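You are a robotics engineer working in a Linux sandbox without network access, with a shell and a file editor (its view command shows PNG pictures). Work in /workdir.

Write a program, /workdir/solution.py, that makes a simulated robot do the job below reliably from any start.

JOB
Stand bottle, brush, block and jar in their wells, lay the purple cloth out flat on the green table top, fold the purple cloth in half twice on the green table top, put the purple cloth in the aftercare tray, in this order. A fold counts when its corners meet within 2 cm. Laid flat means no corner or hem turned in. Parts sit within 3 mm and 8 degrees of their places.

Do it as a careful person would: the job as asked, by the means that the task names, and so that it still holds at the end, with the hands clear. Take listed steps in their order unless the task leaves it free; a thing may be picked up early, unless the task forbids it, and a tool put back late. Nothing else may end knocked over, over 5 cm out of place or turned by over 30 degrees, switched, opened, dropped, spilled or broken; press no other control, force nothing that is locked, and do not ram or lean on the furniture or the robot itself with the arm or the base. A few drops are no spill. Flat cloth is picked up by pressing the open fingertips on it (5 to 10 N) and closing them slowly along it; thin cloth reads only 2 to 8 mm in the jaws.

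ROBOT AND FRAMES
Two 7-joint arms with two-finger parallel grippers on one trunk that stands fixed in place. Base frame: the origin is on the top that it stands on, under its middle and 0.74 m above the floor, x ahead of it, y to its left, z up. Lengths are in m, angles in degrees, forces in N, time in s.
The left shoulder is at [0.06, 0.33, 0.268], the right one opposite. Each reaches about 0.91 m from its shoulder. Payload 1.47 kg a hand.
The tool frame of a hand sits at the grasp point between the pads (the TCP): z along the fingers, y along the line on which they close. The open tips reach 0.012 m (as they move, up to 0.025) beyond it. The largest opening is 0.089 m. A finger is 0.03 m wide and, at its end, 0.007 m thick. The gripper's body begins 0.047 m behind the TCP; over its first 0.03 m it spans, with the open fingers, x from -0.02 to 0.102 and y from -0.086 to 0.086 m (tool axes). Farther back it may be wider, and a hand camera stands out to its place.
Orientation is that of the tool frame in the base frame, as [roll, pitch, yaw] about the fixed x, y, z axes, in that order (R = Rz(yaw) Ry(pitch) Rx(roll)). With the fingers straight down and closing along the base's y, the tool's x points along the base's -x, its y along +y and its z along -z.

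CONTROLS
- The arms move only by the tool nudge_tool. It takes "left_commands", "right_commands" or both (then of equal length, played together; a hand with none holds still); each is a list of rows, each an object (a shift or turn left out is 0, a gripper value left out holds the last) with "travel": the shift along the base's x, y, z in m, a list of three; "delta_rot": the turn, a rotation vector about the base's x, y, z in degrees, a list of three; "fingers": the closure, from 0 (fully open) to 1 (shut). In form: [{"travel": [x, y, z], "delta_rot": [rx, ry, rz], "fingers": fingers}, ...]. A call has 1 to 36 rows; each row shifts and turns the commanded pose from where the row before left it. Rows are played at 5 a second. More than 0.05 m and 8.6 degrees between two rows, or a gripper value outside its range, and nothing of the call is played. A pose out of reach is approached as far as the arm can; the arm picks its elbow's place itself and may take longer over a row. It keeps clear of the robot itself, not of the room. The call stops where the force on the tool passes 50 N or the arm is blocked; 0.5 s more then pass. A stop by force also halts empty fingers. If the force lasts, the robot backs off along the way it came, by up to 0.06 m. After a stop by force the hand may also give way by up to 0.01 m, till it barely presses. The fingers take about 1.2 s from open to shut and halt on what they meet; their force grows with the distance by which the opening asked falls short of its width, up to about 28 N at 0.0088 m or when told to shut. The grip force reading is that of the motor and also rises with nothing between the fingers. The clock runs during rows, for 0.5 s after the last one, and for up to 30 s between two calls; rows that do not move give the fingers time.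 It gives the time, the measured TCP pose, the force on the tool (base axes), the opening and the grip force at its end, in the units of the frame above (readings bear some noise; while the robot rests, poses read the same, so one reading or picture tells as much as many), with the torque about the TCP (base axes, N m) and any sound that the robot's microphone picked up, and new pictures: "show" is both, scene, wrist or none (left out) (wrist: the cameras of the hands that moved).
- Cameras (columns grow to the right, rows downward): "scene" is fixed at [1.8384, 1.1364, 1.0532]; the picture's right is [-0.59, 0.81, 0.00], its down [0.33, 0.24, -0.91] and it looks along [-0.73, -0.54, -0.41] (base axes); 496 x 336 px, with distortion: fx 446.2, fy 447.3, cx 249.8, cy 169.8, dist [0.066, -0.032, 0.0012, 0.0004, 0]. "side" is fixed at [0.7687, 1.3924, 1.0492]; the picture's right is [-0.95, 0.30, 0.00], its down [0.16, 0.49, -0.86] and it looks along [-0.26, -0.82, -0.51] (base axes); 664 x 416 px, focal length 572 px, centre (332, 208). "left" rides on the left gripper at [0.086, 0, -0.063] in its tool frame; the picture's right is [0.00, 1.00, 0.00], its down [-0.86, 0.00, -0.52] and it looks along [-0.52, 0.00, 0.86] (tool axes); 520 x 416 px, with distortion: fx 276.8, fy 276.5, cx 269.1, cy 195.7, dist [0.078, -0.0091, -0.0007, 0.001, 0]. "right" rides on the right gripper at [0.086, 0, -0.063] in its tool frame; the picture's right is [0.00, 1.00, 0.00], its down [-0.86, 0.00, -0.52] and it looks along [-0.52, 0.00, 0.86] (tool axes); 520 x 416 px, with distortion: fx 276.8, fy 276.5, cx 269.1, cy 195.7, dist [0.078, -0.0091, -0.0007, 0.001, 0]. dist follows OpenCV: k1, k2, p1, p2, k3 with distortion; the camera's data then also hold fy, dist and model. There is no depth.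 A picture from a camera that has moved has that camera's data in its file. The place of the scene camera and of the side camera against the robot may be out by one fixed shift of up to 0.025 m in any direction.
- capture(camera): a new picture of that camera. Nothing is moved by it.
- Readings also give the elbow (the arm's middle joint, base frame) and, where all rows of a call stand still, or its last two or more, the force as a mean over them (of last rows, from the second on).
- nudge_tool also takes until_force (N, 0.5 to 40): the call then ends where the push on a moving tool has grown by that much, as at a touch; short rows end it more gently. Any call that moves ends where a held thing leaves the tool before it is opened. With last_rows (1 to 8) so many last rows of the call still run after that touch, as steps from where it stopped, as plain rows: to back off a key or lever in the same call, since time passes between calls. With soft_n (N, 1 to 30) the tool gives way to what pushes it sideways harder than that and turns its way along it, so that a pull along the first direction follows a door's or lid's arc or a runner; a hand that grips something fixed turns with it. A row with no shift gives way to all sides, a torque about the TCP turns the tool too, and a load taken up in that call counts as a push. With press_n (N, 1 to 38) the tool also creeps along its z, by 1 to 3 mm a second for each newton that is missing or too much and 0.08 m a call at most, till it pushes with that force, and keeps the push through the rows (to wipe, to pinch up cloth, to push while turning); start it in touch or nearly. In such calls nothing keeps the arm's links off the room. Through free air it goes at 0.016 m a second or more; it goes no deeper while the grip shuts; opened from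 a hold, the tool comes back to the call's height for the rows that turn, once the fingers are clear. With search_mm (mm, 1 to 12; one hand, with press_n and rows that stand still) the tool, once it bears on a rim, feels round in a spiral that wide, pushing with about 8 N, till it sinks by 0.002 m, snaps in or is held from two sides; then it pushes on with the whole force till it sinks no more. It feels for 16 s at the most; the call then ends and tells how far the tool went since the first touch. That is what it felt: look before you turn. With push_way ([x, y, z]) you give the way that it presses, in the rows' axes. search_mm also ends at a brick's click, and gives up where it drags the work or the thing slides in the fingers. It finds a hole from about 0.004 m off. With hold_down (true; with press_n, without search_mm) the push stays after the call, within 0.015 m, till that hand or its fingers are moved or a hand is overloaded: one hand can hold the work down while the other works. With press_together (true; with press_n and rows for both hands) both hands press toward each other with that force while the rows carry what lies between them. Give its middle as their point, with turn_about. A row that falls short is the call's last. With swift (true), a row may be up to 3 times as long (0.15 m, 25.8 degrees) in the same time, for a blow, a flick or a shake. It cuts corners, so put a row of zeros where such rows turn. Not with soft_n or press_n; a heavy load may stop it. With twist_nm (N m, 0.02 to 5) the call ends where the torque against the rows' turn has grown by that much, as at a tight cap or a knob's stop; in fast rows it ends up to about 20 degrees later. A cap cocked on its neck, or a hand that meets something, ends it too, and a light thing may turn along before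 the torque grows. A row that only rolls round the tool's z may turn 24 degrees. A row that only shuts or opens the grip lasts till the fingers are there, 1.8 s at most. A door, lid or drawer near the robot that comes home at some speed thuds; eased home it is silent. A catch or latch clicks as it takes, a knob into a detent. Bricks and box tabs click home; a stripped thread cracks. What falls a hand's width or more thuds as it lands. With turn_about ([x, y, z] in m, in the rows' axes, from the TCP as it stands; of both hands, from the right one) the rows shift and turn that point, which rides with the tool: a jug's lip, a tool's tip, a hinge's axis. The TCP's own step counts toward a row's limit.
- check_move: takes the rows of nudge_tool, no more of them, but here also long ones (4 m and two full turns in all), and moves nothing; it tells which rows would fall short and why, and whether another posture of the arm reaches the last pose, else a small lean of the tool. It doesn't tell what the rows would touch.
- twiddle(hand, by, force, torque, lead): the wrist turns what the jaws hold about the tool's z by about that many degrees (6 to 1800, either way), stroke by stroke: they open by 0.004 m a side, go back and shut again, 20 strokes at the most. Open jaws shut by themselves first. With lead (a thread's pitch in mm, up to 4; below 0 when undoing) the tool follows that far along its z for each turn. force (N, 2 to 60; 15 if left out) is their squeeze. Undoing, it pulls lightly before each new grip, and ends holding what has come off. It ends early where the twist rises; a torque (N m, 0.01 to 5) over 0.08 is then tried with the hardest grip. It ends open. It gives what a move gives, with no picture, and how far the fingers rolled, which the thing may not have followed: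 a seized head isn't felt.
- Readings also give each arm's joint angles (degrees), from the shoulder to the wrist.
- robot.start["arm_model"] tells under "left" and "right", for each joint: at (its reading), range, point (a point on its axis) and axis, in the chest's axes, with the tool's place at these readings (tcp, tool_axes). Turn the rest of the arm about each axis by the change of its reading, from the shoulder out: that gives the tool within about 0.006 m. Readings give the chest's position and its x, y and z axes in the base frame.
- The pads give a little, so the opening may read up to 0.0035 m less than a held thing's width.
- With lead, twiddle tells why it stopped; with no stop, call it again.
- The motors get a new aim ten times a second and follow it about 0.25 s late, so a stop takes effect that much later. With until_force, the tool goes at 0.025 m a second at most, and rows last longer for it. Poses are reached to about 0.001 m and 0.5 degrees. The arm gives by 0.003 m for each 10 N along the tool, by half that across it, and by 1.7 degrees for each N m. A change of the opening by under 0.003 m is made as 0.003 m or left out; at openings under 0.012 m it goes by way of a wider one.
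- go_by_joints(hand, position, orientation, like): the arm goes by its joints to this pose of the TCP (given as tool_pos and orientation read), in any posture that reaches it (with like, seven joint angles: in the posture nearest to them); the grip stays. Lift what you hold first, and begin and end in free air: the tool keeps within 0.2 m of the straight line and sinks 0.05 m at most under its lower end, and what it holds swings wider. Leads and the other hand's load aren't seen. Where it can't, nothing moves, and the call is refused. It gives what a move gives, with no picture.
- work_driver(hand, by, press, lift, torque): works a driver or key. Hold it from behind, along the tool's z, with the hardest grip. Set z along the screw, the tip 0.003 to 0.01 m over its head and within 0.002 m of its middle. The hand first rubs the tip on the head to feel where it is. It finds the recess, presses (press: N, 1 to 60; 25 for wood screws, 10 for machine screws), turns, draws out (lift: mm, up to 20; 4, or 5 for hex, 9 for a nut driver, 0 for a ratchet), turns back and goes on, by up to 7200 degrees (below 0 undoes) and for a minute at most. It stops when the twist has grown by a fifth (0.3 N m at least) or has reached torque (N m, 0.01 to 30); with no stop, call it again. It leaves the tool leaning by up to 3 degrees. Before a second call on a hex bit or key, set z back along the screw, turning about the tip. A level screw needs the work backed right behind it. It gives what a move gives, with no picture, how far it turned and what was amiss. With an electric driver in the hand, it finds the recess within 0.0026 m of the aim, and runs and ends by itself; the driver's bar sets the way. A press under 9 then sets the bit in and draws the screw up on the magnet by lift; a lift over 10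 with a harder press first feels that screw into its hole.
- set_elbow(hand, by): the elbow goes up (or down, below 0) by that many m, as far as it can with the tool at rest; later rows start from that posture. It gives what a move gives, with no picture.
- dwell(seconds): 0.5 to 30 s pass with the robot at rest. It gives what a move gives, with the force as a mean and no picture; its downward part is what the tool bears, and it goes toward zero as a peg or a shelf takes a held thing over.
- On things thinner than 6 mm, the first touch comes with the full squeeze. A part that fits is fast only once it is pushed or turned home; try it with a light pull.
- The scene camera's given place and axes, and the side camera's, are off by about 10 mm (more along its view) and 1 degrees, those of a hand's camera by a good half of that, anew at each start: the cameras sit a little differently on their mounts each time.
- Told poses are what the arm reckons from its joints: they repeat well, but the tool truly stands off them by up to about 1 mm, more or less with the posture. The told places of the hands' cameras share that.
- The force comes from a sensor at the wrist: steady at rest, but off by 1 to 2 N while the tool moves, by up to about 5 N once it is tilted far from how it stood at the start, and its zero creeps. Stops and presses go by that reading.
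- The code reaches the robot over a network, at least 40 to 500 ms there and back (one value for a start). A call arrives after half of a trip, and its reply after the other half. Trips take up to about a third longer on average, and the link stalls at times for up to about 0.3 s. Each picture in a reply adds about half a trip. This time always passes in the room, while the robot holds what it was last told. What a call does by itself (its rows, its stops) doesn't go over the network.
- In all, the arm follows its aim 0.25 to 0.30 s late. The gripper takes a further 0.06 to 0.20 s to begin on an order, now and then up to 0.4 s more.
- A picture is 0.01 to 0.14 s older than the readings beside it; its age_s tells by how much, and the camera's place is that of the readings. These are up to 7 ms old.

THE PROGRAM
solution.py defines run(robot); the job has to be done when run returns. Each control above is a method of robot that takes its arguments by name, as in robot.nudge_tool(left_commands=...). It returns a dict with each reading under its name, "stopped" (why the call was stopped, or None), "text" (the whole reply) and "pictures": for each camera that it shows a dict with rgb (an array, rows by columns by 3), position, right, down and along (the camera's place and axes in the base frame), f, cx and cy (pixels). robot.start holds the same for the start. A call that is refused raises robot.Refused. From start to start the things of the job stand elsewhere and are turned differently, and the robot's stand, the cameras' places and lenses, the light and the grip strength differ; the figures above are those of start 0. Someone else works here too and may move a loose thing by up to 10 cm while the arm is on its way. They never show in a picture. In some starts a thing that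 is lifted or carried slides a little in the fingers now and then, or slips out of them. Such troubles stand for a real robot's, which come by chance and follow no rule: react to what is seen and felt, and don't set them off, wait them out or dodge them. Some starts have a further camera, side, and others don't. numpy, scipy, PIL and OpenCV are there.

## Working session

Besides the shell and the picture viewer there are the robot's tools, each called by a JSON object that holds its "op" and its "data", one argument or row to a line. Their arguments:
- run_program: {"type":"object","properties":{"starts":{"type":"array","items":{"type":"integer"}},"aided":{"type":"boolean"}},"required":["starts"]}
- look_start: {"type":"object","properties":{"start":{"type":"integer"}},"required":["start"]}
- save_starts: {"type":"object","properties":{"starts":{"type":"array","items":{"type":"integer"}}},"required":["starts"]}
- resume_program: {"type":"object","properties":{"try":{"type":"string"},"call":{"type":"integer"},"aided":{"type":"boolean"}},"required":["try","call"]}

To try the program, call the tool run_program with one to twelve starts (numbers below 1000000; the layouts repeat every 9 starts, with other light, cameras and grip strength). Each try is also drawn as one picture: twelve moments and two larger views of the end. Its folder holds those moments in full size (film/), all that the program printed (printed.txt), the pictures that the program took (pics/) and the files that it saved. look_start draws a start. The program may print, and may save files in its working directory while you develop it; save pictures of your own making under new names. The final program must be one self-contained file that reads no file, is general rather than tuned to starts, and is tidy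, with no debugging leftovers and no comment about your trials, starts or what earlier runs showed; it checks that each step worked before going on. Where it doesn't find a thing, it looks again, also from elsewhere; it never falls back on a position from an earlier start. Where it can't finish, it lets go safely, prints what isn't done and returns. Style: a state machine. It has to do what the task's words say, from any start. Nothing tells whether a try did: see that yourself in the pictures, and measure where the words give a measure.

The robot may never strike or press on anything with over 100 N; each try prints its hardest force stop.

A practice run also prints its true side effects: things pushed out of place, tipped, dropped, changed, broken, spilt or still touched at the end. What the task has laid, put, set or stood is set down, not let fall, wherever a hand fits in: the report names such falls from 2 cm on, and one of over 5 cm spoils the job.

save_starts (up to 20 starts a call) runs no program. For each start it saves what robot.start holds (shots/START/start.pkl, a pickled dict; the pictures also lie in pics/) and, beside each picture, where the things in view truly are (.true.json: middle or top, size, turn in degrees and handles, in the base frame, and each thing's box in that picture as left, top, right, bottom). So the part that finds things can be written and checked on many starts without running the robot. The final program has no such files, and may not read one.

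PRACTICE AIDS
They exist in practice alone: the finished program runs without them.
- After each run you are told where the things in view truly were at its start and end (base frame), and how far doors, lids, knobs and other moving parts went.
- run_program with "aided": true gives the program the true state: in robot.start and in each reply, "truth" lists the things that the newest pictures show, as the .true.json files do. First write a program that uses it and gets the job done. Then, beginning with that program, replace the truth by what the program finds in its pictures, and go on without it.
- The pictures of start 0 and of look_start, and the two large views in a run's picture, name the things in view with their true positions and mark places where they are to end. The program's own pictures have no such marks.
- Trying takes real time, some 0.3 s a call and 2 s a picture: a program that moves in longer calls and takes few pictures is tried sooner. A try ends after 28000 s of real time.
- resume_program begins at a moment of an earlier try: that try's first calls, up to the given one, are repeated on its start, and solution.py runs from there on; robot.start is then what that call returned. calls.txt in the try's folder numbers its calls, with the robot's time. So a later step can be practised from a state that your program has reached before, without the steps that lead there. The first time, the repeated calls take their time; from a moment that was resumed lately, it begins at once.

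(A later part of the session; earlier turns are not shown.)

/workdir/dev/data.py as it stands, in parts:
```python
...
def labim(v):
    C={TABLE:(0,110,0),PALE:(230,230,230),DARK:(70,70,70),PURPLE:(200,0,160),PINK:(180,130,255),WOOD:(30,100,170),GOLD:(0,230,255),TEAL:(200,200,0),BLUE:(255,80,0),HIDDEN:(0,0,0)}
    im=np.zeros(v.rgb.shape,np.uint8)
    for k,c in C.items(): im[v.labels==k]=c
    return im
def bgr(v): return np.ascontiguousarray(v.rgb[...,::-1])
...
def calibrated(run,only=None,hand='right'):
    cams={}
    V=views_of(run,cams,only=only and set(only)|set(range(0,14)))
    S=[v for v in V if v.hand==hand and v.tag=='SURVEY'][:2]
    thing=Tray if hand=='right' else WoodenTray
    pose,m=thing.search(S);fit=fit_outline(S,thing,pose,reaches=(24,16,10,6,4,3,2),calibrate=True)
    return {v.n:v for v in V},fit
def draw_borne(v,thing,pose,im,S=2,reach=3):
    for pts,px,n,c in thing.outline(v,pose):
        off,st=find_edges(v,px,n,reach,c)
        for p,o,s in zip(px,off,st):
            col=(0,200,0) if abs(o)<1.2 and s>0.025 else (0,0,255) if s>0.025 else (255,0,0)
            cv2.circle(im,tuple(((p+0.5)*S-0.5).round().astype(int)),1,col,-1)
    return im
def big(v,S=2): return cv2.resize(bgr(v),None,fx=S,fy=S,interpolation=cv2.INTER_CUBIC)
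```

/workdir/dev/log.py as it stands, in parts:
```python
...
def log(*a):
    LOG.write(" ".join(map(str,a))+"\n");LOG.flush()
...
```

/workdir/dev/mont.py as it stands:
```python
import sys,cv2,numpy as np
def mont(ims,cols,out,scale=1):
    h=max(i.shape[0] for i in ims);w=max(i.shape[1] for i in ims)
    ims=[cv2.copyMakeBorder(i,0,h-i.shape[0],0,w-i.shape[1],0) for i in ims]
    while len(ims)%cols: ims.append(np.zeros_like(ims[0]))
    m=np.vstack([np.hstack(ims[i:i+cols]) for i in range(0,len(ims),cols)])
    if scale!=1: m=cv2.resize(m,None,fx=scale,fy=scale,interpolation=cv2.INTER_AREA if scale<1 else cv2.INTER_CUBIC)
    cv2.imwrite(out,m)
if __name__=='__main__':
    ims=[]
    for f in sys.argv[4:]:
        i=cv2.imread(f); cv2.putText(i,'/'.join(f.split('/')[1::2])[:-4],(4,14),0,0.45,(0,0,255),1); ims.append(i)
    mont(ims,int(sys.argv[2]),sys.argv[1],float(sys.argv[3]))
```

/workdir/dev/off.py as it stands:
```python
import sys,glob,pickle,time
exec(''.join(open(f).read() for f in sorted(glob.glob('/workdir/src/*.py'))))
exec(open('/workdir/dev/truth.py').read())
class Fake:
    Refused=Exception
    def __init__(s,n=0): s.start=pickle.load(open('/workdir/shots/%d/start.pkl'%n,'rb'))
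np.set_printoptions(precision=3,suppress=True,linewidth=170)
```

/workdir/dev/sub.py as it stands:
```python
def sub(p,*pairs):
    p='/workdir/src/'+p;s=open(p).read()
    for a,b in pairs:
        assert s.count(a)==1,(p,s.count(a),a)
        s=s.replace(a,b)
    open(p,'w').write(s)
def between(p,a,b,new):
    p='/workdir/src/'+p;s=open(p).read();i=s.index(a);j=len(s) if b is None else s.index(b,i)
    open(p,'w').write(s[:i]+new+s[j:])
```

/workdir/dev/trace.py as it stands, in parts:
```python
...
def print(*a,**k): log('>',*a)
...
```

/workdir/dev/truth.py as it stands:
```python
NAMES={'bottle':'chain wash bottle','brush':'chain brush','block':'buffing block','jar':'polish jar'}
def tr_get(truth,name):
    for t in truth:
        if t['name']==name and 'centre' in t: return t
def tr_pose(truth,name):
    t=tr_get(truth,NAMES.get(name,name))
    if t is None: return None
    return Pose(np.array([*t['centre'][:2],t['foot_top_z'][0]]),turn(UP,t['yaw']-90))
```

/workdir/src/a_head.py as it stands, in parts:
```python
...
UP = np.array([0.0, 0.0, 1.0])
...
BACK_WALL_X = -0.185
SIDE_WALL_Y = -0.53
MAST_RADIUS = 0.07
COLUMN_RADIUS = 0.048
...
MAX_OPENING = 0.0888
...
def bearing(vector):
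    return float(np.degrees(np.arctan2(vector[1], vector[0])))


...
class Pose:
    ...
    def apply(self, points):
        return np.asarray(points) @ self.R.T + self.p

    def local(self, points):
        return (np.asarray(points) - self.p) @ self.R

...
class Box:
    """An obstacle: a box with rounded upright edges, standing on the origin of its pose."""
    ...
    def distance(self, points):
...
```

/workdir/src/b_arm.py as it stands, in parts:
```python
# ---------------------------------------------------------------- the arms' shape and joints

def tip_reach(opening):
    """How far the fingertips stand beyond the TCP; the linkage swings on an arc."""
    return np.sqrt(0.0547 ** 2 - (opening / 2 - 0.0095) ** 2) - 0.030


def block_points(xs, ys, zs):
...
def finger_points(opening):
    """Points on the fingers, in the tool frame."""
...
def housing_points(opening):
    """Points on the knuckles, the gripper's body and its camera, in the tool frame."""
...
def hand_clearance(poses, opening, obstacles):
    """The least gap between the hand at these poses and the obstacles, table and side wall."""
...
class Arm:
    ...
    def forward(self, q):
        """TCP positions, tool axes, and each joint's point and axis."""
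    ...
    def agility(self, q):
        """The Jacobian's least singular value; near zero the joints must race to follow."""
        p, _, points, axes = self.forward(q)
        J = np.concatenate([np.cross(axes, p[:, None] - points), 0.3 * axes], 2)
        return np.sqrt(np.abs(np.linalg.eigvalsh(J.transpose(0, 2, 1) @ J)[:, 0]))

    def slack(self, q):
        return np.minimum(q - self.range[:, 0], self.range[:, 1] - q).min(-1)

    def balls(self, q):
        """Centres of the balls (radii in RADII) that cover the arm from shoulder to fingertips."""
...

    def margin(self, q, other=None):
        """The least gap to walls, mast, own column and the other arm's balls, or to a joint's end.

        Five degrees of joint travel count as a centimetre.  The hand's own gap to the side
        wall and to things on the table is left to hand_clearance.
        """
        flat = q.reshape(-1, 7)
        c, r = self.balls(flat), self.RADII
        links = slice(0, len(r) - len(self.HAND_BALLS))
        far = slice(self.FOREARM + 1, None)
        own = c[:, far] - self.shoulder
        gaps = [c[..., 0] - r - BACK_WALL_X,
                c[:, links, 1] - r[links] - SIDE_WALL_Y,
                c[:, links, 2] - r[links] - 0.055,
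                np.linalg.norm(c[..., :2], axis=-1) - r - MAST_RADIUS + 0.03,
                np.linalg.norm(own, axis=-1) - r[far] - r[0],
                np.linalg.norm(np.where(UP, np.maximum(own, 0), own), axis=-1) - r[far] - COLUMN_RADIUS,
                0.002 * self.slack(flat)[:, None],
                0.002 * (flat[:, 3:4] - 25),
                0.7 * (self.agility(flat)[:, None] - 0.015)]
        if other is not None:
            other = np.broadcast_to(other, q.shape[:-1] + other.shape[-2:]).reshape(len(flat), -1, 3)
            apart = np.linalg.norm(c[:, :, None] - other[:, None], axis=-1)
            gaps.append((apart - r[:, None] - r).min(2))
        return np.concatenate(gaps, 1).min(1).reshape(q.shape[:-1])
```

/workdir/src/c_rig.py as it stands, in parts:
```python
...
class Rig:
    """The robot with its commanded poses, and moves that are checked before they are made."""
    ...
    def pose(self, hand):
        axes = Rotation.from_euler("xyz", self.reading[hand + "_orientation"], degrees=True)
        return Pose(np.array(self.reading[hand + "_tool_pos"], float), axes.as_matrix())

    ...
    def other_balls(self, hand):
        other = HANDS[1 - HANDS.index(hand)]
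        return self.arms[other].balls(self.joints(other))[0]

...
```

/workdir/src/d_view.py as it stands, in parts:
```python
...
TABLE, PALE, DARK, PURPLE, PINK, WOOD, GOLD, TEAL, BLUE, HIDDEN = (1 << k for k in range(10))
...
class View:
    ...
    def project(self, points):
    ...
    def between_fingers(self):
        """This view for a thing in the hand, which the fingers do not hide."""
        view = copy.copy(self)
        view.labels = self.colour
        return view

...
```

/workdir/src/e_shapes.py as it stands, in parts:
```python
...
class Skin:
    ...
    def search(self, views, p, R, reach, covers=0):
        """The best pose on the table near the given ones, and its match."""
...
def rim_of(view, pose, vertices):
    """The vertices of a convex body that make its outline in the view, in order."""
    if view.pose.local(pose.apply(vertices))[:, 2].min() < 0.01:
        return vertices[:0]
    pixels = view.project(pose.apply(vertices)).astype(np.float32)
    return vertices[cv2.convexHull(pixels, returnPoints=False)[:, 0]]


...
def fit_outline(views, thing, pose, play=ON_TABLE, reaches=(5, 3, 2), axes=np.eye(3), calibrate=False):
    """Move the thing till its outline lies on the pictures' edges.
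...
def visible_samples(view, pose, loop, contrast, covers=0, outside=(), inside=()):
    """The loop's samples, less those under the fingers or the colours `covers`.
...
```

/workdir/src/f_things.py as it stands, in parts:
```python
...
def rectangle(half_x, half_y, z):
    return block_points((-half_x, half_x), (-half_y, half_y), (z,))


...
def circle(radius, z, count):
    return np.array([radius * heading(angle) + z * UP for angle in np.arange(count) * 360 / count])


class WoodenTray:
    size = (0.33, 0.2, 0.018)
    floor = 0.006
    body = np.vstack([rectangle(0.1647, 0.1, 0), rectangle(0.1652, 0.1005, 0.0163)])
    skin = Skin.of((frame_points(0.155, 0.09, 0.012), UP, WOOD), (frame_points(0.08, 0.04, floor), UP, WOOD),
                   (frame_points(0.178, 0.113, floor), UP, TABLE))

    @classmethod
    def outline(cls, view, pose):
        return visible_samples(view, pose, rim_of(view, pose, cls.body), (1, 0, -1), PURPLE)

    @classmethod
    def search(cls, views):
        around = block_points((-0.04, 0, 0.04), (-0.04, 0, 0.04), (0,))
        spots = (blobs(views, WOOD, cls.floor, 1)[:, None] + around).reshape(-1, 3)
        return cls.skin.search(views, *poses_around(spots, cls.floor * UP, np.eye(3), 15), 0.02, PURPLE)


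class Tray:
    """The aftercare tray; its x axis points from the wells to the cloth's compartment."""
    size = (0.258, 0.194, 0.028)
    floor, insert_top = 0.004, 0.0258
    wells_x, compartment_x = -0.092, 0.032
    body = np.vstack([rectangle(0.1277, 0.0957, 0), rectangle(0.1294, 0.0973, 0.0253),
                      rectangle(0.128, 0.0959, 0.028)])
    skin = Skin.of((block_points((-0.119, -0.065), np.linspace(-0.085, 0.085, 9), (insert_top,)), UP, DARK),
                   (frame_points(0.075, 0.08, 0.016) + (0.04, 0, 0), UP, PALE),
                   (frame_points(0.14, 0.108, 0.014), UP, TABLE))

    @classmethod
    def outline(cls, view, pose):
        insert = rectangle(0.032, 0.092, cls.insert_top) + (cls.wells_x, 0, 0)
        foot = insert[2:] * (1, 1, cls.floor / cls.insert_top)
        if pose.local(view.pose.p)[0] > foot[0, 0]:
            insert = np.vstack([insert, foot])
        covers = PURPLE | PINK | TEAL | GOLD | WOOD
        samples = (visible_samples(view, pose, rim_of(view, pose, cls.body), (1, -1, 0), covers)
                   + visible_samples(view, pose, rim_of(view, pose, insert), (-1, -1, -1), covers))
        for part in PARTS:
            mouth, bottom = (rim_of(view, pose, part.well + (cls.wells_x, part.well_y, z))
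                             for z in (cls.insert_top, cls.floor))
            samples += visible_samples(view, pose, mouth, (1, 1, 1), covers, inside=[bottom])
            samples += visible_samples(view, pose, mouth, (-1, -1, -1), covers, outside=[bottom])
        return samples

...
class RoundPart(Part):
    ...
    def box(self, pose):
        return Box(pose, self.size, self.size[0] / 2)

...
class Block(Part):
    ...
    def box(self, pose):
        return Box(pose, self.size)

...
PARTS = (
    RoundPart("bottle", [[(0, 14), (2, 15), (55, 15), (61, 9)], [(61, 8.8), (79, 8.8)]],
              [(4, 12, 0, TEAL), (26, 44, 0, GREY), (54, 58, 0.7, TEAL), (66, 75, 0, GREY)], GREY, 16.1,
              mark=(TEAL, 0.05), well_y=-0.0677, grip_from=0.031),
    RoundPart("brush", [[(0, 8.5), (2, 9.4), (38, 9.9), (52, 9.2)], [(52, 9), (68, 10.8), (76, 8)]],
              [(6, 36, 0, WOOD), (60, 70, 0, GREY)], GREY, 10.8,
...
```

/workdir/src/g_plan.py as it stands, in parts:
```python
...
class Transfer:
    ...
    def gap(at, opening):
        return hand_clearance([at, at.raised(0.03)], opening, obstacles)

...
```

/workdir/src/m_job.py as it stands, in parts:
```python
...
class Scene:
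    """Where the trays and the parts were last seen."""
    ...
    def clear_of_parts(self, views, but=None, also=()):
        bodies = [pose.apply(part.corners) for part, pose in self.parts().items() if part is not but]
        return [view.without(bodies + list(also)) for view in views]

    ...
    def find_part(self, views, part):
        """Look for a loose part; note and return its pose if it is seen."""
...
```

View /workdir/start0/pics/000_side.png

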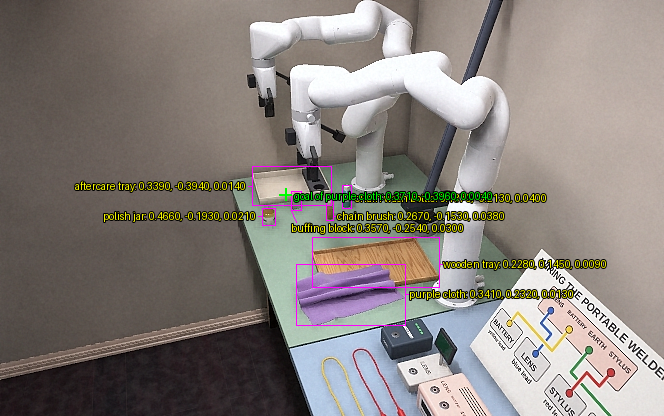

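```bash
cd /workdir && cat > tmp/e.py <<'E'
exec(open('/workdir/dev/sub.py').read())
between('b_arm.py','    def margin(self, q, other=None):',None,'''    def gap(self, q, other=None):
        """The least gap to walls, mast, the next table's things, own column and the other arm's balls.

        The hand's own gap to the side wall and to things on the table is left to hand_clearance.
        """
        c, r = self.balls(q), self.RADII
        links = slice(0, len(r) - len(self.HAND_BALLS))
        far = slice(self.FOREARM + 1, None)
        own = c[:, far] - self.shoulder
        gaps = [c[..., 0] - r - BACK_WALL_X,
                c[:, links, 1] - r[links] - SIDE_WALL_Y,
                c[:, links, 2] - r[links] - 0.055,
                np.linalg.norm(c[..., :2], axis=-1) - r - MAST_RADIUS + 0.03,
                np.linalg.norm(own, axis=-1) - r[far] - r[0],
                np.linalg.norm(np.where(UP, np.maximum(own, 0), own), axis=-1) - r[far] - COLUMN_RADIUS]
        gaps += [box.distance(c) - r for box in NEXT_TABLE]
        if other is not None:
            gaps.append((np.linalg.norm(c[:, :, None] - other, axis=-1) - r[:, None] - r).min(2))
        return np.concatenate(gaps, 1).min(1)

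    def margin(self, q, other=None):
        """The gap, or less where a joint nears its end or would race; 5 degrees count as 1 cm."""
        flat = q.reshape(-1, 7)
        least = np.min([self.gap(flat, other), 0.002 * self.slack(flat), 0.002 * (flat[:, 3] - 25),
                        0.7 * (self.agility(flat) - 0.015)], 0)
        return least.reshape(q.shape[:-1])

    def air(self, q, other):
        """The gap, for postures in which the hand is to be above everything on the table."""
        p, R = self.forward(q)[:2]
        hand = p[:, None] + housing_points(MAX_OPENING)[::3] @ R.transpose(0, 2, 1)
        tips = p[:, None] + finger_points(MAX_OPENING)[::5] @ R.transpose(0, 2, 1)
        lowest = np.concatenate([hand, tips], 1).min(1)
        return np.min([self.gap(q, other), lowest[:, 2] - 0.105, lowest[:, 1] - SIDE_WALL_Y - 0.005], 0)

    def route(self, start, goal, other, rng):
        """Postures between which straight joint motions lead through free air to the goal, or None."""
        ends = self.air(np.array([start, goal]), other)

        def free(a, b):
            a, b = np.broadcast_arrays(np.atleast_2d(a), np.atleast_2d(b))
            good = np.ones(len(a), bool)
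            for count in (4, int(np.abs(b - a).max(initial=0) / 5) + 2):
                q = np.linspace(a[good], b[good], count + 2)[1:-1].reshape(-1, 7)
                if len(q):
                    needed = np.min([room - 0.003 + 4e-4 * np.abs(q - end).max(1)
                                     for room, end in zip(ends, (start, goal))], 0)
                    good[good] = (self.air(q, other) > np.minimum(needed, 0.018)).reshape(count, -1).all(0)
            return good

        if free(start, goal)[0]:
            return [goal]
        from_start, to_goal = [[start]], [[goal]]
        for spread in (15, 25, 35, 45, 45, 45):
            q = start + rng.uniform(size=(1500, 7)) * (goal - start) + rng.normal(0, spread, (1500, 7))
            q = q[(self.slack(q) > 3) & (self.air(q, other) > 0.02)][:150]
            for tree in (from_start, to_goal):
                tips = np.array([branch[-1] for branch in tree])
                nearest = np.linalg.norm(q[:, None] - tips, axis=-1).argmin(1)
                for parents in (0 * nearest, nearest):
                    tree += [tree[parents[i]] + [q[i]] for i in np.flatnonzero(free(tips[parents], q))]
            routes = [a + b[-2::-1] for a in from_start for b in to_goal if np.array_equal(a[-1], b[-1])]
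            if routes:
                return min(routes, key=lambda r: np.linalg.norm(np.diff(r, axis=0), axis=1).sum())[1:]
        return None

    def hops(self, a, b):
        """A straight joint motion, cut into pieces in which the tool hardly strays or dips."""
        p = self.forward(np.linspace(a, b, 15))[0]
        stray = np.linalg.norm(p - np.linspace(p[0], p[-1], 15), axis=1).max()
        if stray < 0.12 and p[:, 2].min() > min(p[0, 2], p[-1, 2]) - 0.02:
            return [b]
        return self.hops(a, (a + b) / 2) + self.hops((a + b) / 2, b)


''')
sub('b_arm.py',('''# ---------------------------------------------------------------- the arms' shape and joints
''','''# ---------------------------------------------------------------- the arms' shape and joints

# The things on the table to the left, and the sign that stands at its back.
NEXT_TABLE = (Box(Pose(np.array([0.2, 0.9, 0.0]), np.eye(3)), (0.8, 1.0, 0.12)),
              Box(Pose(np.array([-0.1, 1.0, 0.0]), np.eye(3)), (0.3, 1.0, 0.34)))

'''))
E
python3 tmp/e.py && cat > tmp/a.py <<'E'
exec(open('/workdir/dev/off.py').read())
import re
rng=np.random.default_rng(0)
for hand,c in (('right','r'),('left','l')):
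    rig=Rig(Fake(16));arm=rig.arms[hand];other=rig.other_balls(hand)
    Q=[np.array(eval(re.search(r'q(\[[^]]*\])',l).group(1)),float) for f in glob.glob('/workdir/runs/052*/log.txt') for l in open(f) if 'go_by  '+c in l and 'STOP' not in l]
    Q=np.unique(np.round(np.array(Q)/10),axis=0,return_index=True)[1].tolist() and np.array(Q)[np.unique(np.round(np.array(Q)/10),axis=0,return_index=True)[1]]
    Q=Q[arm.air(Q,other)>0.005];print(len(Q))
    for k in range(25 if c=='r' else 5):
        a,b=Q[rng.integers(len(Q),size=2)];t=time.time()
        r=arm.route(a,b,other,rng)
        print(a.astype(int),b.astype(int),None if r is None else (len(r),sum(len(arm.hops(x,y)) for x,y in zip([a]+r,r))),round(time.time()-t,1))
E
python3 tmp/a.py
```

```text
54
[  66   95 -139  156   56  130 -151] [ 20   6  42 126 163 -62 145] (3, 4) 0.3
[-109  -56   98   94 -125  -81  104] [  79   81 -124  156   55   95 -139] (4, 10) 0.4
[ 26 -30   3 154  10  85  14] [ 20   6  42 126 163 -62 145] (2, 2) 0.4
[ 13 -17  26 141   2  68 -22] [ -80  -40   60  143 -155  -56   54] (2, 2) 0.6
[ -49  -55   33  144 -143  -70  148] [-53 -57  49 139  39  87 -23] (2, 3) 0.7
[ -93  -51   76  131 -129  -74   36] [ 13 -17  26 141   2  68 -22] (2, 2) 0.3
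[ -78  -23   75  117 -156  -71   78] [ 145   46 -120  146   42   68  -62] (2, 4) 0.3
[ -85  -45   57  146 -149  -56   36] [ 19   4  37 127 164 -60 139] (2, 4) 0.9
[ -83  -32   74  118 -149  -74   69] [  66   95 -139  156   56  130 -151] (3, 4) 0.3
[ -82  -44   90  116 -132  -71   58] [ 145   46 -120  146   42   68  -62] (4, 6) 0.4
[ 39 -39  23 146  -3  60  60] [ -63   -9   72  116 -171  -67    5] (2, 4) 0.3
[-53 -57  49 139  39  87 -23] [ 73  -4  -1 136 164 -57 128] (2, 3) 0.6
[-112  -55   95  100 -124  -80   96] [ 105   17 -104  116 -162  -69  -96] (2, 2) 0.5
[ 26 -21  14 145  12  69  19] [ 145   46 -120  146   42   68  -62] (2, 2) 0.2
[ -53   -6   64  116 -174  -67    9] [-112  -55   95  100 -124  -80   96] (2, 2) 0.5
[ 26 -30   3 154  10  85  14] [ -80  -40   60  143 -155  -56   54] (1, 2) 0.0
[  66   95 -139  156   56  130 -151] [ 26 -30   3 154  10  85  14] (3, 3) 0.4
[-109  -59   61  147 -130  -78   13] [ -94  -54   67  122 -132  -88  137] (1, 1) 0.0
[ -48  -56   30  149 -144  -67  144] [ -5 -34  17 142  10  70   6] (2, 2) 0.8
[-53 -57  49 139  39  87 -23] [ 19   4  37 127 164 -60 139] (2, 3) 0.6
[ 24 -33   9 155   8  87   3] [ -53   -6   64  116 -174  -67    9] (2, 3) 0.5
[ -78  -23   75  117 -156  -71   78] [ 40 -38  23 145  -4  60  60] (2, 4) 0.3
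[ 57  -9   6 140 163 -54 116] [ -84  -33   73  118 -148  -75   67] (2, 5) 0.8
[ 13 -17  26 141   2  68 -22] [ 26 -21  14 145  12  69  19] (1, 1) 0.0
[ 106   18 -104  117 -162  -69  -96] [-38 -46  41 141  29  78  77] (1, 4) 0.0
3
[  86   55 -114  122 -132  -88  -43] [  86   55 -114  122 -132  -88  -43] (1, 1) 0.0
[  86   54 -114  122 -132  -88  -43] [  86   55 -114  122 -132  -88  -43] (1, 1) 0.0
[  86   55 -114  122 -132  -88  -43] [  86   55 -114  122 -132  -88  -43] (1, 1) 0.0
[  80  -31  -19  142  149  -62 -104] [  86   54 -114  122 -132  -88  -43] (1, 4) 0.0
[  86   55 -114  122 -132  -88  -43] [  86   55 -114  122 -132  -88  -43] (1, 1) 0.0
```

```bash
cd /workdir && cat > tmp/a.py <<'E'
import re,glob,numpy as np
for f in sorted(glob.glob('/workdir/runs/05[12]_*/log.txt')):
    L=open(f).read().split('\n')
    for i,l in enumerate(L):
        if 'until_force\': 5' in l:
            P=lambda s:np.array(eval(re.search(r' p(\[[^]]*\])',s).group(1)))
            w=float(re.search(r' w([\d.]+)',l).group(1));F=re.search(r' F(\[[^]]*\])',l).group(1)
            n=L[i+1];a=P(L[i-1])
            st=[x for x in L[i-5:i] if x.startswith('> tray')]
            print(f[14:25],'w%.3f'%w,'dz %.1f'%((P(l)-a)[2]*1e3),F,('search '+str(((P(n)-P(l))*1e3).round(1))+n[n.find('STOP'):][:0]) if 'search' in n else '',st[-1][st[-1].find('step'):] if st else '')
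E
python3 tmp/a.py | head -70
```

```text
051_start10 w0.030 dz -7.2 [1.5, -0.1, -1.3] search [ -0.7  -1.1 -20.8] 
051_start10 w0.021 dz -6.8 [0.8, -0.2, 0.1] search [ -0.9   0.  -21.7] 
051_start10 w0.030 dz -6.9 [0.1, -0.3, 1.5] search [ -0.5   2.1 -21.7] 
051_start10 w0.040 dz -24.5 [1.6, -0.7, 1.3]  
052_start11 w0.030 dz -27.3 [-0.3, -0.2, 0.8]  step [-0.0002  0.0005 -0.0321]
052_start11 w0.021 dz -27.0 [0.1, 0.2, 0.7]  step [-0.0003  0.0002 -0.0327]
052_start11 w0.030 dz -6.1 [0.0, 0.2, 0.7] search [ -0.8  -0.8 -22. ] step [-0.0001 -0.0002 -0.0319]
052_start12 w0.030 dz -28.3 [-0.2, 0.1, 1.0]  step [-0.0001  0.0004 -0.0296]
052_start12 w0.021 dz -28.0 [0.1, 0.5, 1.4]  step [-0.001   0.0009 -0.0318]
052_start12 w0.030 dz -28.6 [0.4, 0.1, 0.9]  step [-0.0004  0.0002 -0.0321]
052_start13 w0.030 dz -27.1 [-0.8, 0.2, 2.2]  step [-0.0005  0.0003 -0.0322]
052_start13 w0.021 dz -28.0 [-1.0, -0.5, 1.3]  step [-0.0004 -0.0005 -0.0322]
052_start13 w0.030 dz -5.9 [-0.1, 0.1, 1.4] search [ -0.7  -0.9 -22.1] step [-0.0002  0.0002 -0.0316]
052_start14 w0.030 dz -7.5 [-0.9, 0.2, -0.8] search [ -0.7  -0.1 -20.6] step [ 0.001   0.0003 -0.0323]
052_start14 w0.021 dz -28.2 [-0.8, 0.2, 0.5]  step [-0.0012  0.0017 -0.0322]
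052_start14 w0.030 dz -6.8 [-0.4, 0.3, 0.8] search [ -0.7  -1.7 -21.7] step [-0.0005  0.0013 -0.0315]
052_start14 w0.041 dz -27.2 [-0.2, 0.2, 0.6]  step [ 0.0007  0.0002 -0.0327]
052_start14 w0.030 dz -6.5 [-0.5, 0.2, 0.7] search [  0.9  -3.  -21.9] step [-0.0013 -0.     -0.0359]
052_start14 w0.030 dz -3.4 [-0.6, -0.1, 0.7] search [-0.4  0.2 -0.1] step [ 0.0015 -0.006  -0.0386]
052_start15 w0.030 dz -27.1 [0.0, 0.1, 0.9]  step [-0.0006  0.0009 -0.0326]
052_start15 w0.021 dz -28.3 [0.4, 0.5, 1.2]  step [ 0.0003 -0.0007 -0.032 ]
052_start15 w0.030 dz -6.1 [-0.2, -0.2, 0.1] search [ -0.2  -0.3 -21.9] step [ 0.0011  0.0005 -0.0319]
052_start15 w0.030 dz -10.1 [0.5, -0.3, 0.8] search [ 0.5 -1.  -0.1] step [ 0.0026  0.0046 -0.0321]
052_start15 w0.030 dz -9.8 [-0.2, -0.3, 1.2] search [ -4.5  -2.1 -22.1] step [ 0.0002  0.0004 -0.0297]
052_start15 w0.030 dz -10.3 [0.2, 0.2, 1.2] search [ -4.9  -2.4 -22.1] step [ 0.0023  0.0043 -0.0317]
052_start15 w0.030 dz -9.4 [0.4, -0.7, 1.5] search [ 0.  -1.4 -0.1] step [-0.0014  0.0082 -0.0325]
052_start15 w0.030 dz -9.2 [0.2, 0.0, 1.7] search [ 0.3 -1.  -0.4] step [-0.0026  0.0027 -0.0295]
052_start15 w0.030 dz -9.1 [0.1, 0.0, 1.0] search [ 0.2 -0.9 -0.3] step [ 0.0036  0.0057 -0.0323]
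052_start15 w0.030 dz -9.6 [-0.1, 0.3, 1.4] search [ 0.8 -1.7 -0.1] step [ 0.0003  0.002  -0.0302]
052_start15 w0.030 dz -9.8 [-0.3, 0.2, 1.4] search [ 0.5 -1.1  0.2] step [-0.0008  0.0004 -0.0308]
052_start15 w0.030 dz -9.8 [-0.1, 0.2, 1.4] search [ 0.7 -1.   0. ] step [-0.0005  0.0009 -0.0303]
052_start15 w0.030 dz -10.1 [-0.2, -0.1, 1.3] search [ 0.3 -0.8  0.2] step [ 0.0008  0.0037 -0.0304]
052_start16 w0.030 dz -6.7 [-0.3, -0.1, 0.0] search [ -0.1  -0.2 -20.3] step [ 0.0004  0.0002 -0.0321]
052_start16 w0.021 dz -6.2 [-0.6, 0.2, 0.5] search [  0.3   0.7 -21.2] step [-0.0006 -0.0003 -0.0325]
052_start16 w0.030 dz -27.6 [-0.4, 0.1, 1.3]  step [ 0.0001 -0.0006 -0.0321]
052_start17 w0.030 dz -7.3 [0.1, 0.2, -0.3] search [ -1.2   0.  -20.6] step [-0.0001  0.0003 -0.0322]
052_start17 w0.021 dz -7.3 [0.3, 0.0, 0.2] search [ -0.1  -1.5 -21.4] step [-0.0009 -0.001  -0.0319]
052_start17 w0.030 dz -7.3 [0.4, -0.3, 1.3] search [ -4.4  -2.5 -21.9] step [ 0.0003  0.0041 -0.0308]
052_start17 w0.041 dz -27.5 [0.1, -0.1, 0.9]  step [ 0.0005  0.0002 -0.0325]
052_start18 w0.030 dz -28.1 [0.1, -0.1, 1.2]  step [ 0.0014  0.001  -0.032 ]
052_start18 w0.021 dz -7.0 [-0.3, 0.4, -0.1] search [ -0.4  -0.3 -21.7] step [-0.0004 -0.0001 -0.0319]
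052_start18 w0.030 dz -6.6 [0.1, -0.2, 0.9] search [ -2.4  -2.5 -21.8] step [ 0.0005  0.0027 -0.0312]
052_start18 w0.041 dz -8.7 [0.0, -0.3, -0.6] search [ -1.    1.1 -20.5] step [ 0.0014  0.0015 -0.0306]
```

```bash
cd /workdir && cat > tmp/e.py <<'E'
exec(open('/workdir/dev/sub.py').read())
between('f_things.py','''    @classmethod
    def outline(cls, view, pose):
        insert =''','''        for part in PARTS:
            mouth''','''    @classmethod
    def outline(cls, view, pose):
        """The tray against the table, the dark insert against the tray, and the wells' mouths."""
        eye, (back, front), half = pose.local(view.pose.p), (cls.wells_x - 0.032, cls.wells_x + 0.032), 0.092
        rear, left, right = np.where([eye[0] < back, eye[1] > half, eye[1] < -half], 0.0272, cls.insert_top)
        foot = cls.floor if eye[0] > front else cls.insert_top
        insert = np.array([(back, -half, rear), (back, half, rear), (back, half, left), (front, half, left),
                           (front, half, foot), (front, -half, foot), (front, -half, right), (back, -half, right)])
        covers = PURPLE | PINK | TEAL | GOLD | WOOD
        samples = (visible_samples(view, pose, rim_of(view, pose, cls.body), (1, -1, 0), covers)
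                   + visible_samples(view, pose, insert, (-1, -1, -1), covers,
                                     inside=[rim_of(view, pose, rectangle(0.127, 0.095, 0.0272))]))
''')
sub('f_things.py',('''np.vstack([rectangle(0.1277, 0.0957, 0), rectangle(0.1294, 0.0973, 0.0253),
                      rectangle(0.128, 0.0959, 0.028)])''','''np.vstack([rectangle(0.1255, 0.0935, 0), rectangle(0.1272, 0.0952, 0.003),
                      rectangle(0.1292, 0.0971, 0.0253), rectangle(0.128, 0.0959, 0.028)])'''))
E
python3 tmp/e.py; grep -E "capture right (REACH|GRIP|SEAT)|^> (grip|held|tray)" runs/052_start17/log.txt | sed -n 11,18p; cat > tmp/a.py <<'E'
exec(open('/workdir/dev/data.py').read())
V,fit=calibrated('052_start18',(55,59,62,68,85))
sc=Scene();sc.tray=fit.pose;sc.seated=set(PARTS[:3]);ims=[]
for n in (68,85):
    vs=sc.clear_of_parts([V[n]])
    f=fit_outline(vs,Tray,sc.tray,reaches=(10,6,3,2));print(n,f.support,f.count,f.pose.p-sc.tray.p);sc.tray=f.pose
    ims.append(draw_borne(vs[0],Tray,f.pose,big(V[n])))
b=PARTS[2]
p0=sc.find_part([V[8],V[12]],b);p1=sc.find_part([V[55]],b);print(p0.p,bearing(p0.R[:,0]),p1.p,bearing(p1.R[:,0]))
v=V[59].between_fingers()
f=fit_outline([v],b,p1,(0.002, 0.002, 0, 0, 0, 1), (10, 6, 4, 2));print(f.support,f.pose.p-p1.p,v.tool.local(f.pose.p),v.tool.R)
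im=draw_borne(v,b,f.pose,big(v,4),4)[700:1500,700:1500]
im1=draw_borne(V[55],b,p1,big(V[55],4),4)[400:1200,750:1350]
cv2.imwrite('/workdir/tmp/o.png',np.hstack([ims[0][:800,300:900],ims[1][:800,200:900],im1[:,100:500],im[:,150:600]]))
E
python3 tmp/a.py
```

```text
> held 0.63 0.81 [ 0.0001  0.0005 -0.0005] [-0.0055 -0.0704  0.9975]
> tray [-0.0009  0.      0.    ] step [-0.0009 -0.001  -0.0319]
  #53 capture right REACH_PART
  #57 capture right GRIP_PART
> grip 0.98 [-0.0034 -0.0001  0.0009]
  #60 capture right SEAT_PART
> held 1.0 1.0 [0.0002 0.0013 0.0006] [-0.0029  0.0051  1.    ]
> tray [-0.0002 -0.0005  0.    ] step [ 0.0003  0.0041 -0.0308]
68 0.8571428571428571 315 [-0.001 -0.     0.   ]
85 0.6946107784431138 167 [0.001 0.001 0.   ]Traceback (most recent call last):
  File "/workdir/tmp/a.py", line 9, in <module>
    p0=sc.find_part([V[8],V[12]],b);p1=sc.find_part([V[55]],b);print(p0.p,bearing(p0.R[:,0]),p1.p,bearing(p1.R[:,0]))
                                                                     ^^^^
AttributeError: 'NoneType' object has no attribute 'p'
```

View /workdir/tmp/o.png

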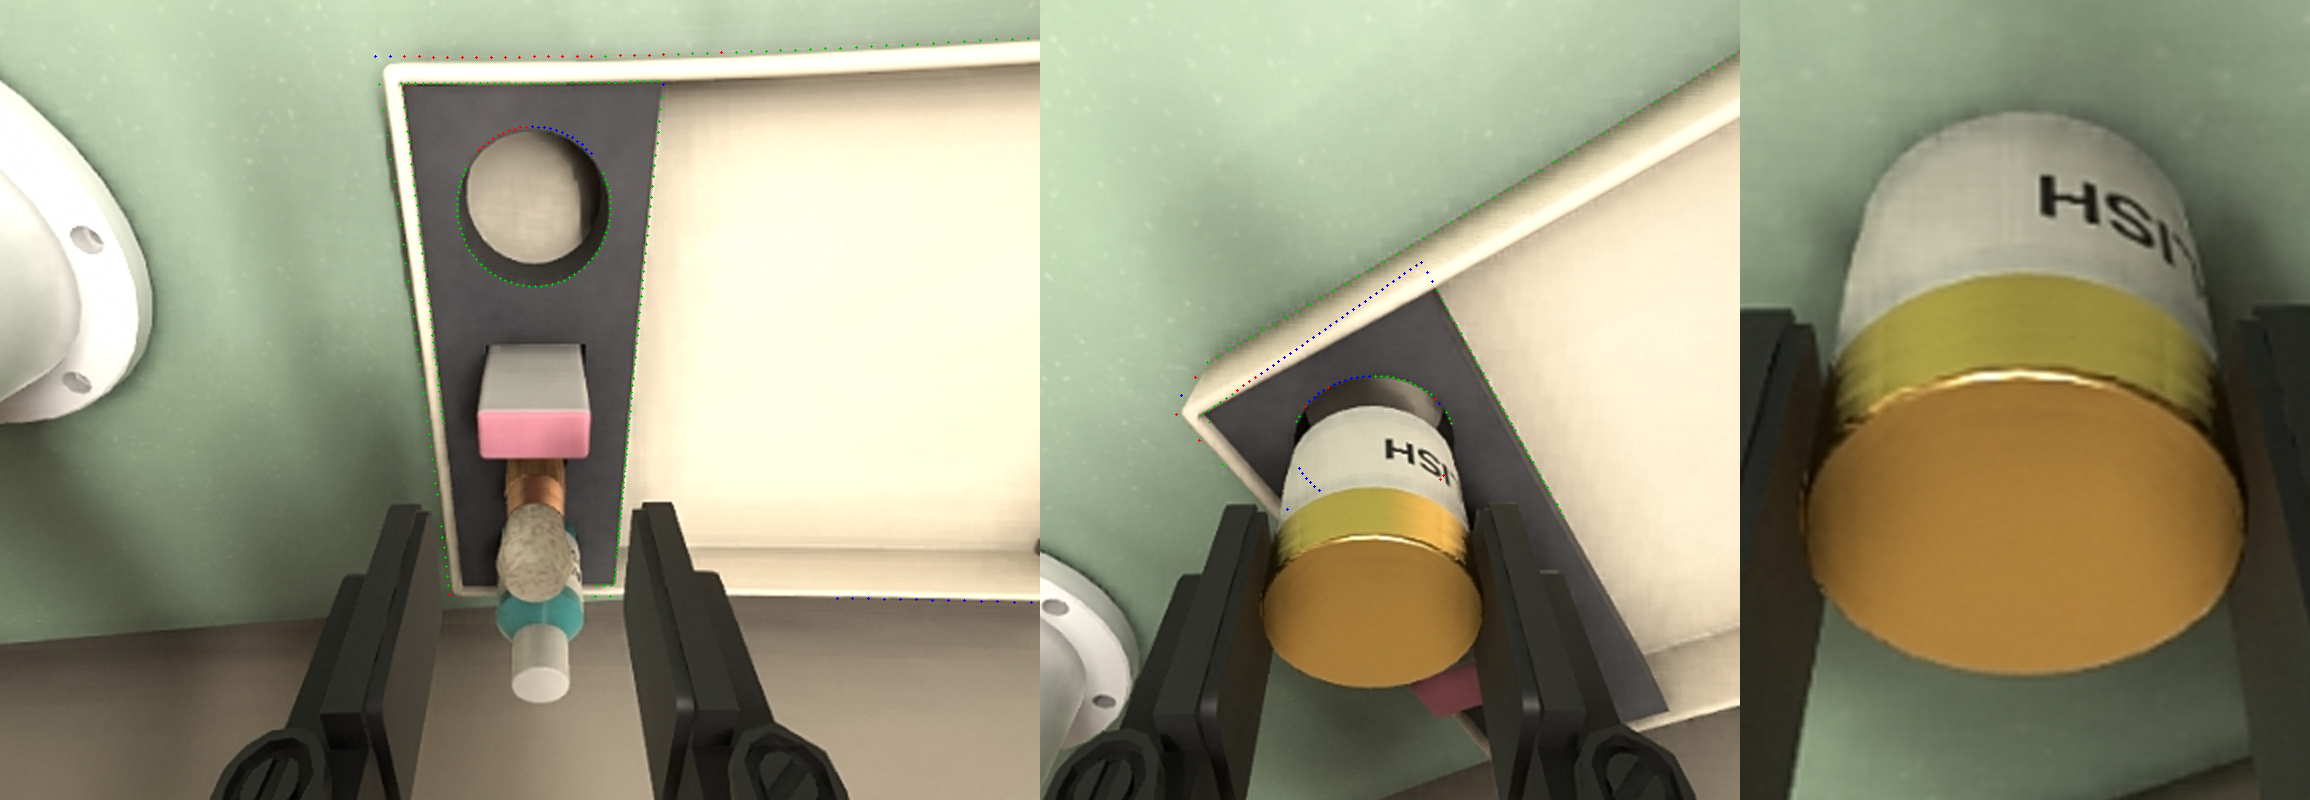

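```bash
cd /workdir && cat > tmp/a.py <<'E'
exec(open('/workdir/dev/data.py').read())
V,fit=calibrated('052_start17',(53,57,60))
sc=Scene();sc.tray=fit.pose
b=PARTS[2]
S=[v for v in V.values() if v.tag=='SURVEY' and v.hand=='right']
p0=sc.find_part(S,b);p1=sc.find_part([V[53]],b);print(p0.p*1e3,bearing(p0.R[:,0]),p1.p*1e3,bearing(p1.R[:,0]))
v=V[57].between_fingers()
f=fit_outline([v],b,p1,(0.002, 0.002, 0, 0, 0, 1), (10, 6, 4, 2));print(f.support,(f.pose.p-p1.p)*1e3,v.tool.local(f.pose.p)*1e3,v.tool.R)
im=draw_borne(v,b,f.pose,big(v,3),3)[450:1150,550:1050]
im1=draw_borne(V[53],b,p1,big(V[53],3),3)[300:1000,550:1050]
for z in (0,0.06):
  for im_,vv,o,p in ((im,v,(550,450),f.pose),(im1,V[53],(550,300),p1)):
    for q in vv.project(p.apply(rectangle(0.015,0.008,z))): cv2.circle(im_,tuple(((q+.5)*3-.5-o).round().astype(int)),3,(255,0,0),1)
cv2.imwrite('/workdir/tmp/o.png',np.hstack([im1,im,big(V[60],3)[450:1150,550:1050]]))
E
python3 tmp/a.py
```

```text
Traceback (most recent call last):
  File "/workdir/tmp/a.py", line 6, in <module>
    p0=sc.find_part(S,b);p1=sc.find_part([V[53]],b);print(p0.p*1e3,bearing(p0.R[:,0]),p1.p*1e3,bearing(p1.R[:,0]))
                                                          ^^^^
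AttributeError: 'NoneType' object has no attribute 'p'
```

```bash
cd /workdir && cat > tmp/a.py <<'E'
exec(open('/workdir/dev/data.py').read())
for s in range(11,19):
    V,fit=calibrated('052_start%d'%s,(1,))
    S=[v for v in V.values() if v.tag=='SURVEY' and v.hand=='right'][:2]
    o=[]
    for b in PARTS:
        pose,m=b.search(S);f=fit_outline(S,b,pose,reaches=(6,4,3,2));o.append('%s %.2f %.2f %d %s'%(b.name,m,f.support,f.count,f.pose.p[:2]))
    print(s,round(fit.support,2),*o)
    if s==17: cv2.imwrite('/workdir/tmp/o.png',np.vstack([np.hstack([bgr(v) for v in S]),np.hstack([labim(v) for v in S])]))
E
python3 tmp/a.py
```

```text
11 0.89 bottle 0.79 0.99 76 [ 0.36 -0.16] brush 0.80 0.51 37 [0.36  0.053] block 0.54 0.27 78 [ 0.345 -0.121] jar 0.79 0.73 30 [0.32  0.088]
12 0.96 bottle 0.80 0.93 70 [ 0.347 -0.155] brush 0.91 0.96 49 [ 0.2   -0.131] block 0.44 1.00 53 [ 0.332 -0.236] jar 0.64 0.80 45 [ 0.48  -0.157]
13 0.95 bottle 0.79 0.86 72 [ 0.208 -0.148] brush 0.84 0.87 54 [ 0.246 -0.202] block 0.82 1.00 54 [ 0.321 -0.172] jar 0.81 0.88 83 [ 0.432 -0.149]
14 0.96 bottle 0.80 0.94 86 [ 0.257 -0.12 ] brush 0.90 0.95 62 [ 0.312 -0.132] block 0.64 0.92 71 [ 0.404 -0.221] jar 0.84 0.87 61 [ 0.463 -0.135]
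15 0.96 bottle 0.78 0.84 73 [ 0.306 -0.148] brush 0.91 0.95 66 [ 0.245 -0.127] block 0.44 0.88 56 [ 0.349 -0.235] jar 0.80 0.87 94 [ 0.415 -0.135]
16 0.93 bottle 0.74 0.74 57 [ 0.273 -0.256] brush 0.90 0.95 62 [ 0.231 -0.166] block 0.80 0.95 79 [ 0.356 -0.131] jar 0.72 0.45 38 [ 0.533 -0.103]
17 0.96 bottle 0.82 0.95 79 [ 0.176 -0.23 ] brush 0.75 0.86 50 [ 0.258 -0.221] block 0.44 0.96 54 [ 0.328 -0.252] jar 0.82 0.80 60 [ 0.47  -0.191]
18 0.91 bottle 0.81 0.92 79 [ 0.187 -0.214] brush 0.89 0.92 61 [ 0.267 -0.153] block 0.31 0.43 14 [ 0.404 -0.241] jar 0.88 0.55 47 [0.316 0.09 ]
```

View /workdir/tmp/o.png

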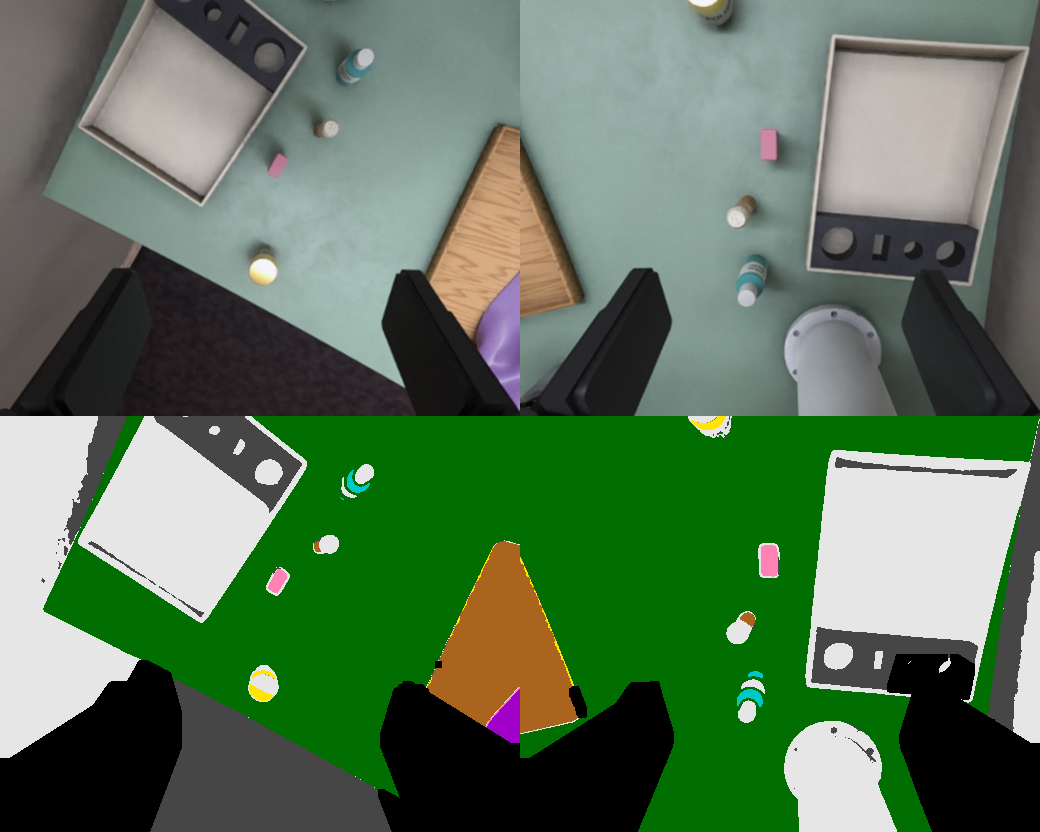

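```bash
cd /workdir && cat > tmp/a.py <<'E'
exec(open('/workdir/dev/data.py').read())
V,fit=calibrated('052_start17',(53,57,60))
b=PARTS[2]
def fp(S): return fit_outline(S,b,b.search(S)[0],reaches=(6,4,3,2)).pose
S=[v for v in V.values() if v.tag=='SURVEY' and v.hand=='right']
p0=fp(S);p1=fp([V[53]]);print(p0.p*1e3,bearing(p0.R[:,0]),p1.p*1e3,bearing(p1.R[:,0]))
v=V[57].between_fingers()
f=fit_outline([v],b,p1,(0.002, 0.002, 0, 0, 0, 1), (10, 6, 4, 2));print(f.support,(f.pose.p-p1.p)*1e3,v.tool.local(f.pose.p)*1e3,v.tool.R,v.camera.mount)
im=draw_borne(v,b,f.pose,big(v,3),3)[450:1150,550:1050].copy()
im1=draw_borne(V[53],b,p1,big(V[53],3),3)[300:1000,550:1050].copy()
for z in (0,0.06):
  for im_,vv,o,p in ((im,v,(550,450),f.pose),(im1,V[53],(550,300),p1)):
    for q in vv.project(p.apply(rectangle(0.015,0.008,z))): cv2.circle(im_,tuple(((q+.5)*3-.5-o).round().astype(int)),3,(255,0,0),1)
cv2.imwrite('/workdir/tmp/o.png',np.hstack([im1,im,big(V[60],3)[450:1150,550:1050]]))
E
python3 tmp/a.py; grep -A12 "buffing block" shots/17/pics/*scene*.true.json | tr -d ' \n' | cut -c1-200
```

```text
[ 327.597 -251.813   -0.   ] -178.8766680125574 [ 327.914 -251.947   -0.   ] -179.6295187581633
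0.9130434782608695 [-0.244 -0.603  0.   ] [10.458 -0.336 56.606] [[-0.002  1.     0.002]
 [ 0.967  0.002 -0.255]
 [-0.255  0.002 -0.967]] [ 0.001 -0.001  0.005  0.386  0.174 -0.478]
{"time_s":0.0,"things":[{"name":"aftercaretray","centre":[0.301,-0.399,0.014],"size":[0.192,0.256,0.028],"yaw":85.0,"tilt":0,"foot_top_z":[0.0,0.028],"box":[223,149,282,173]},{"name":"chainwashbottle"
```

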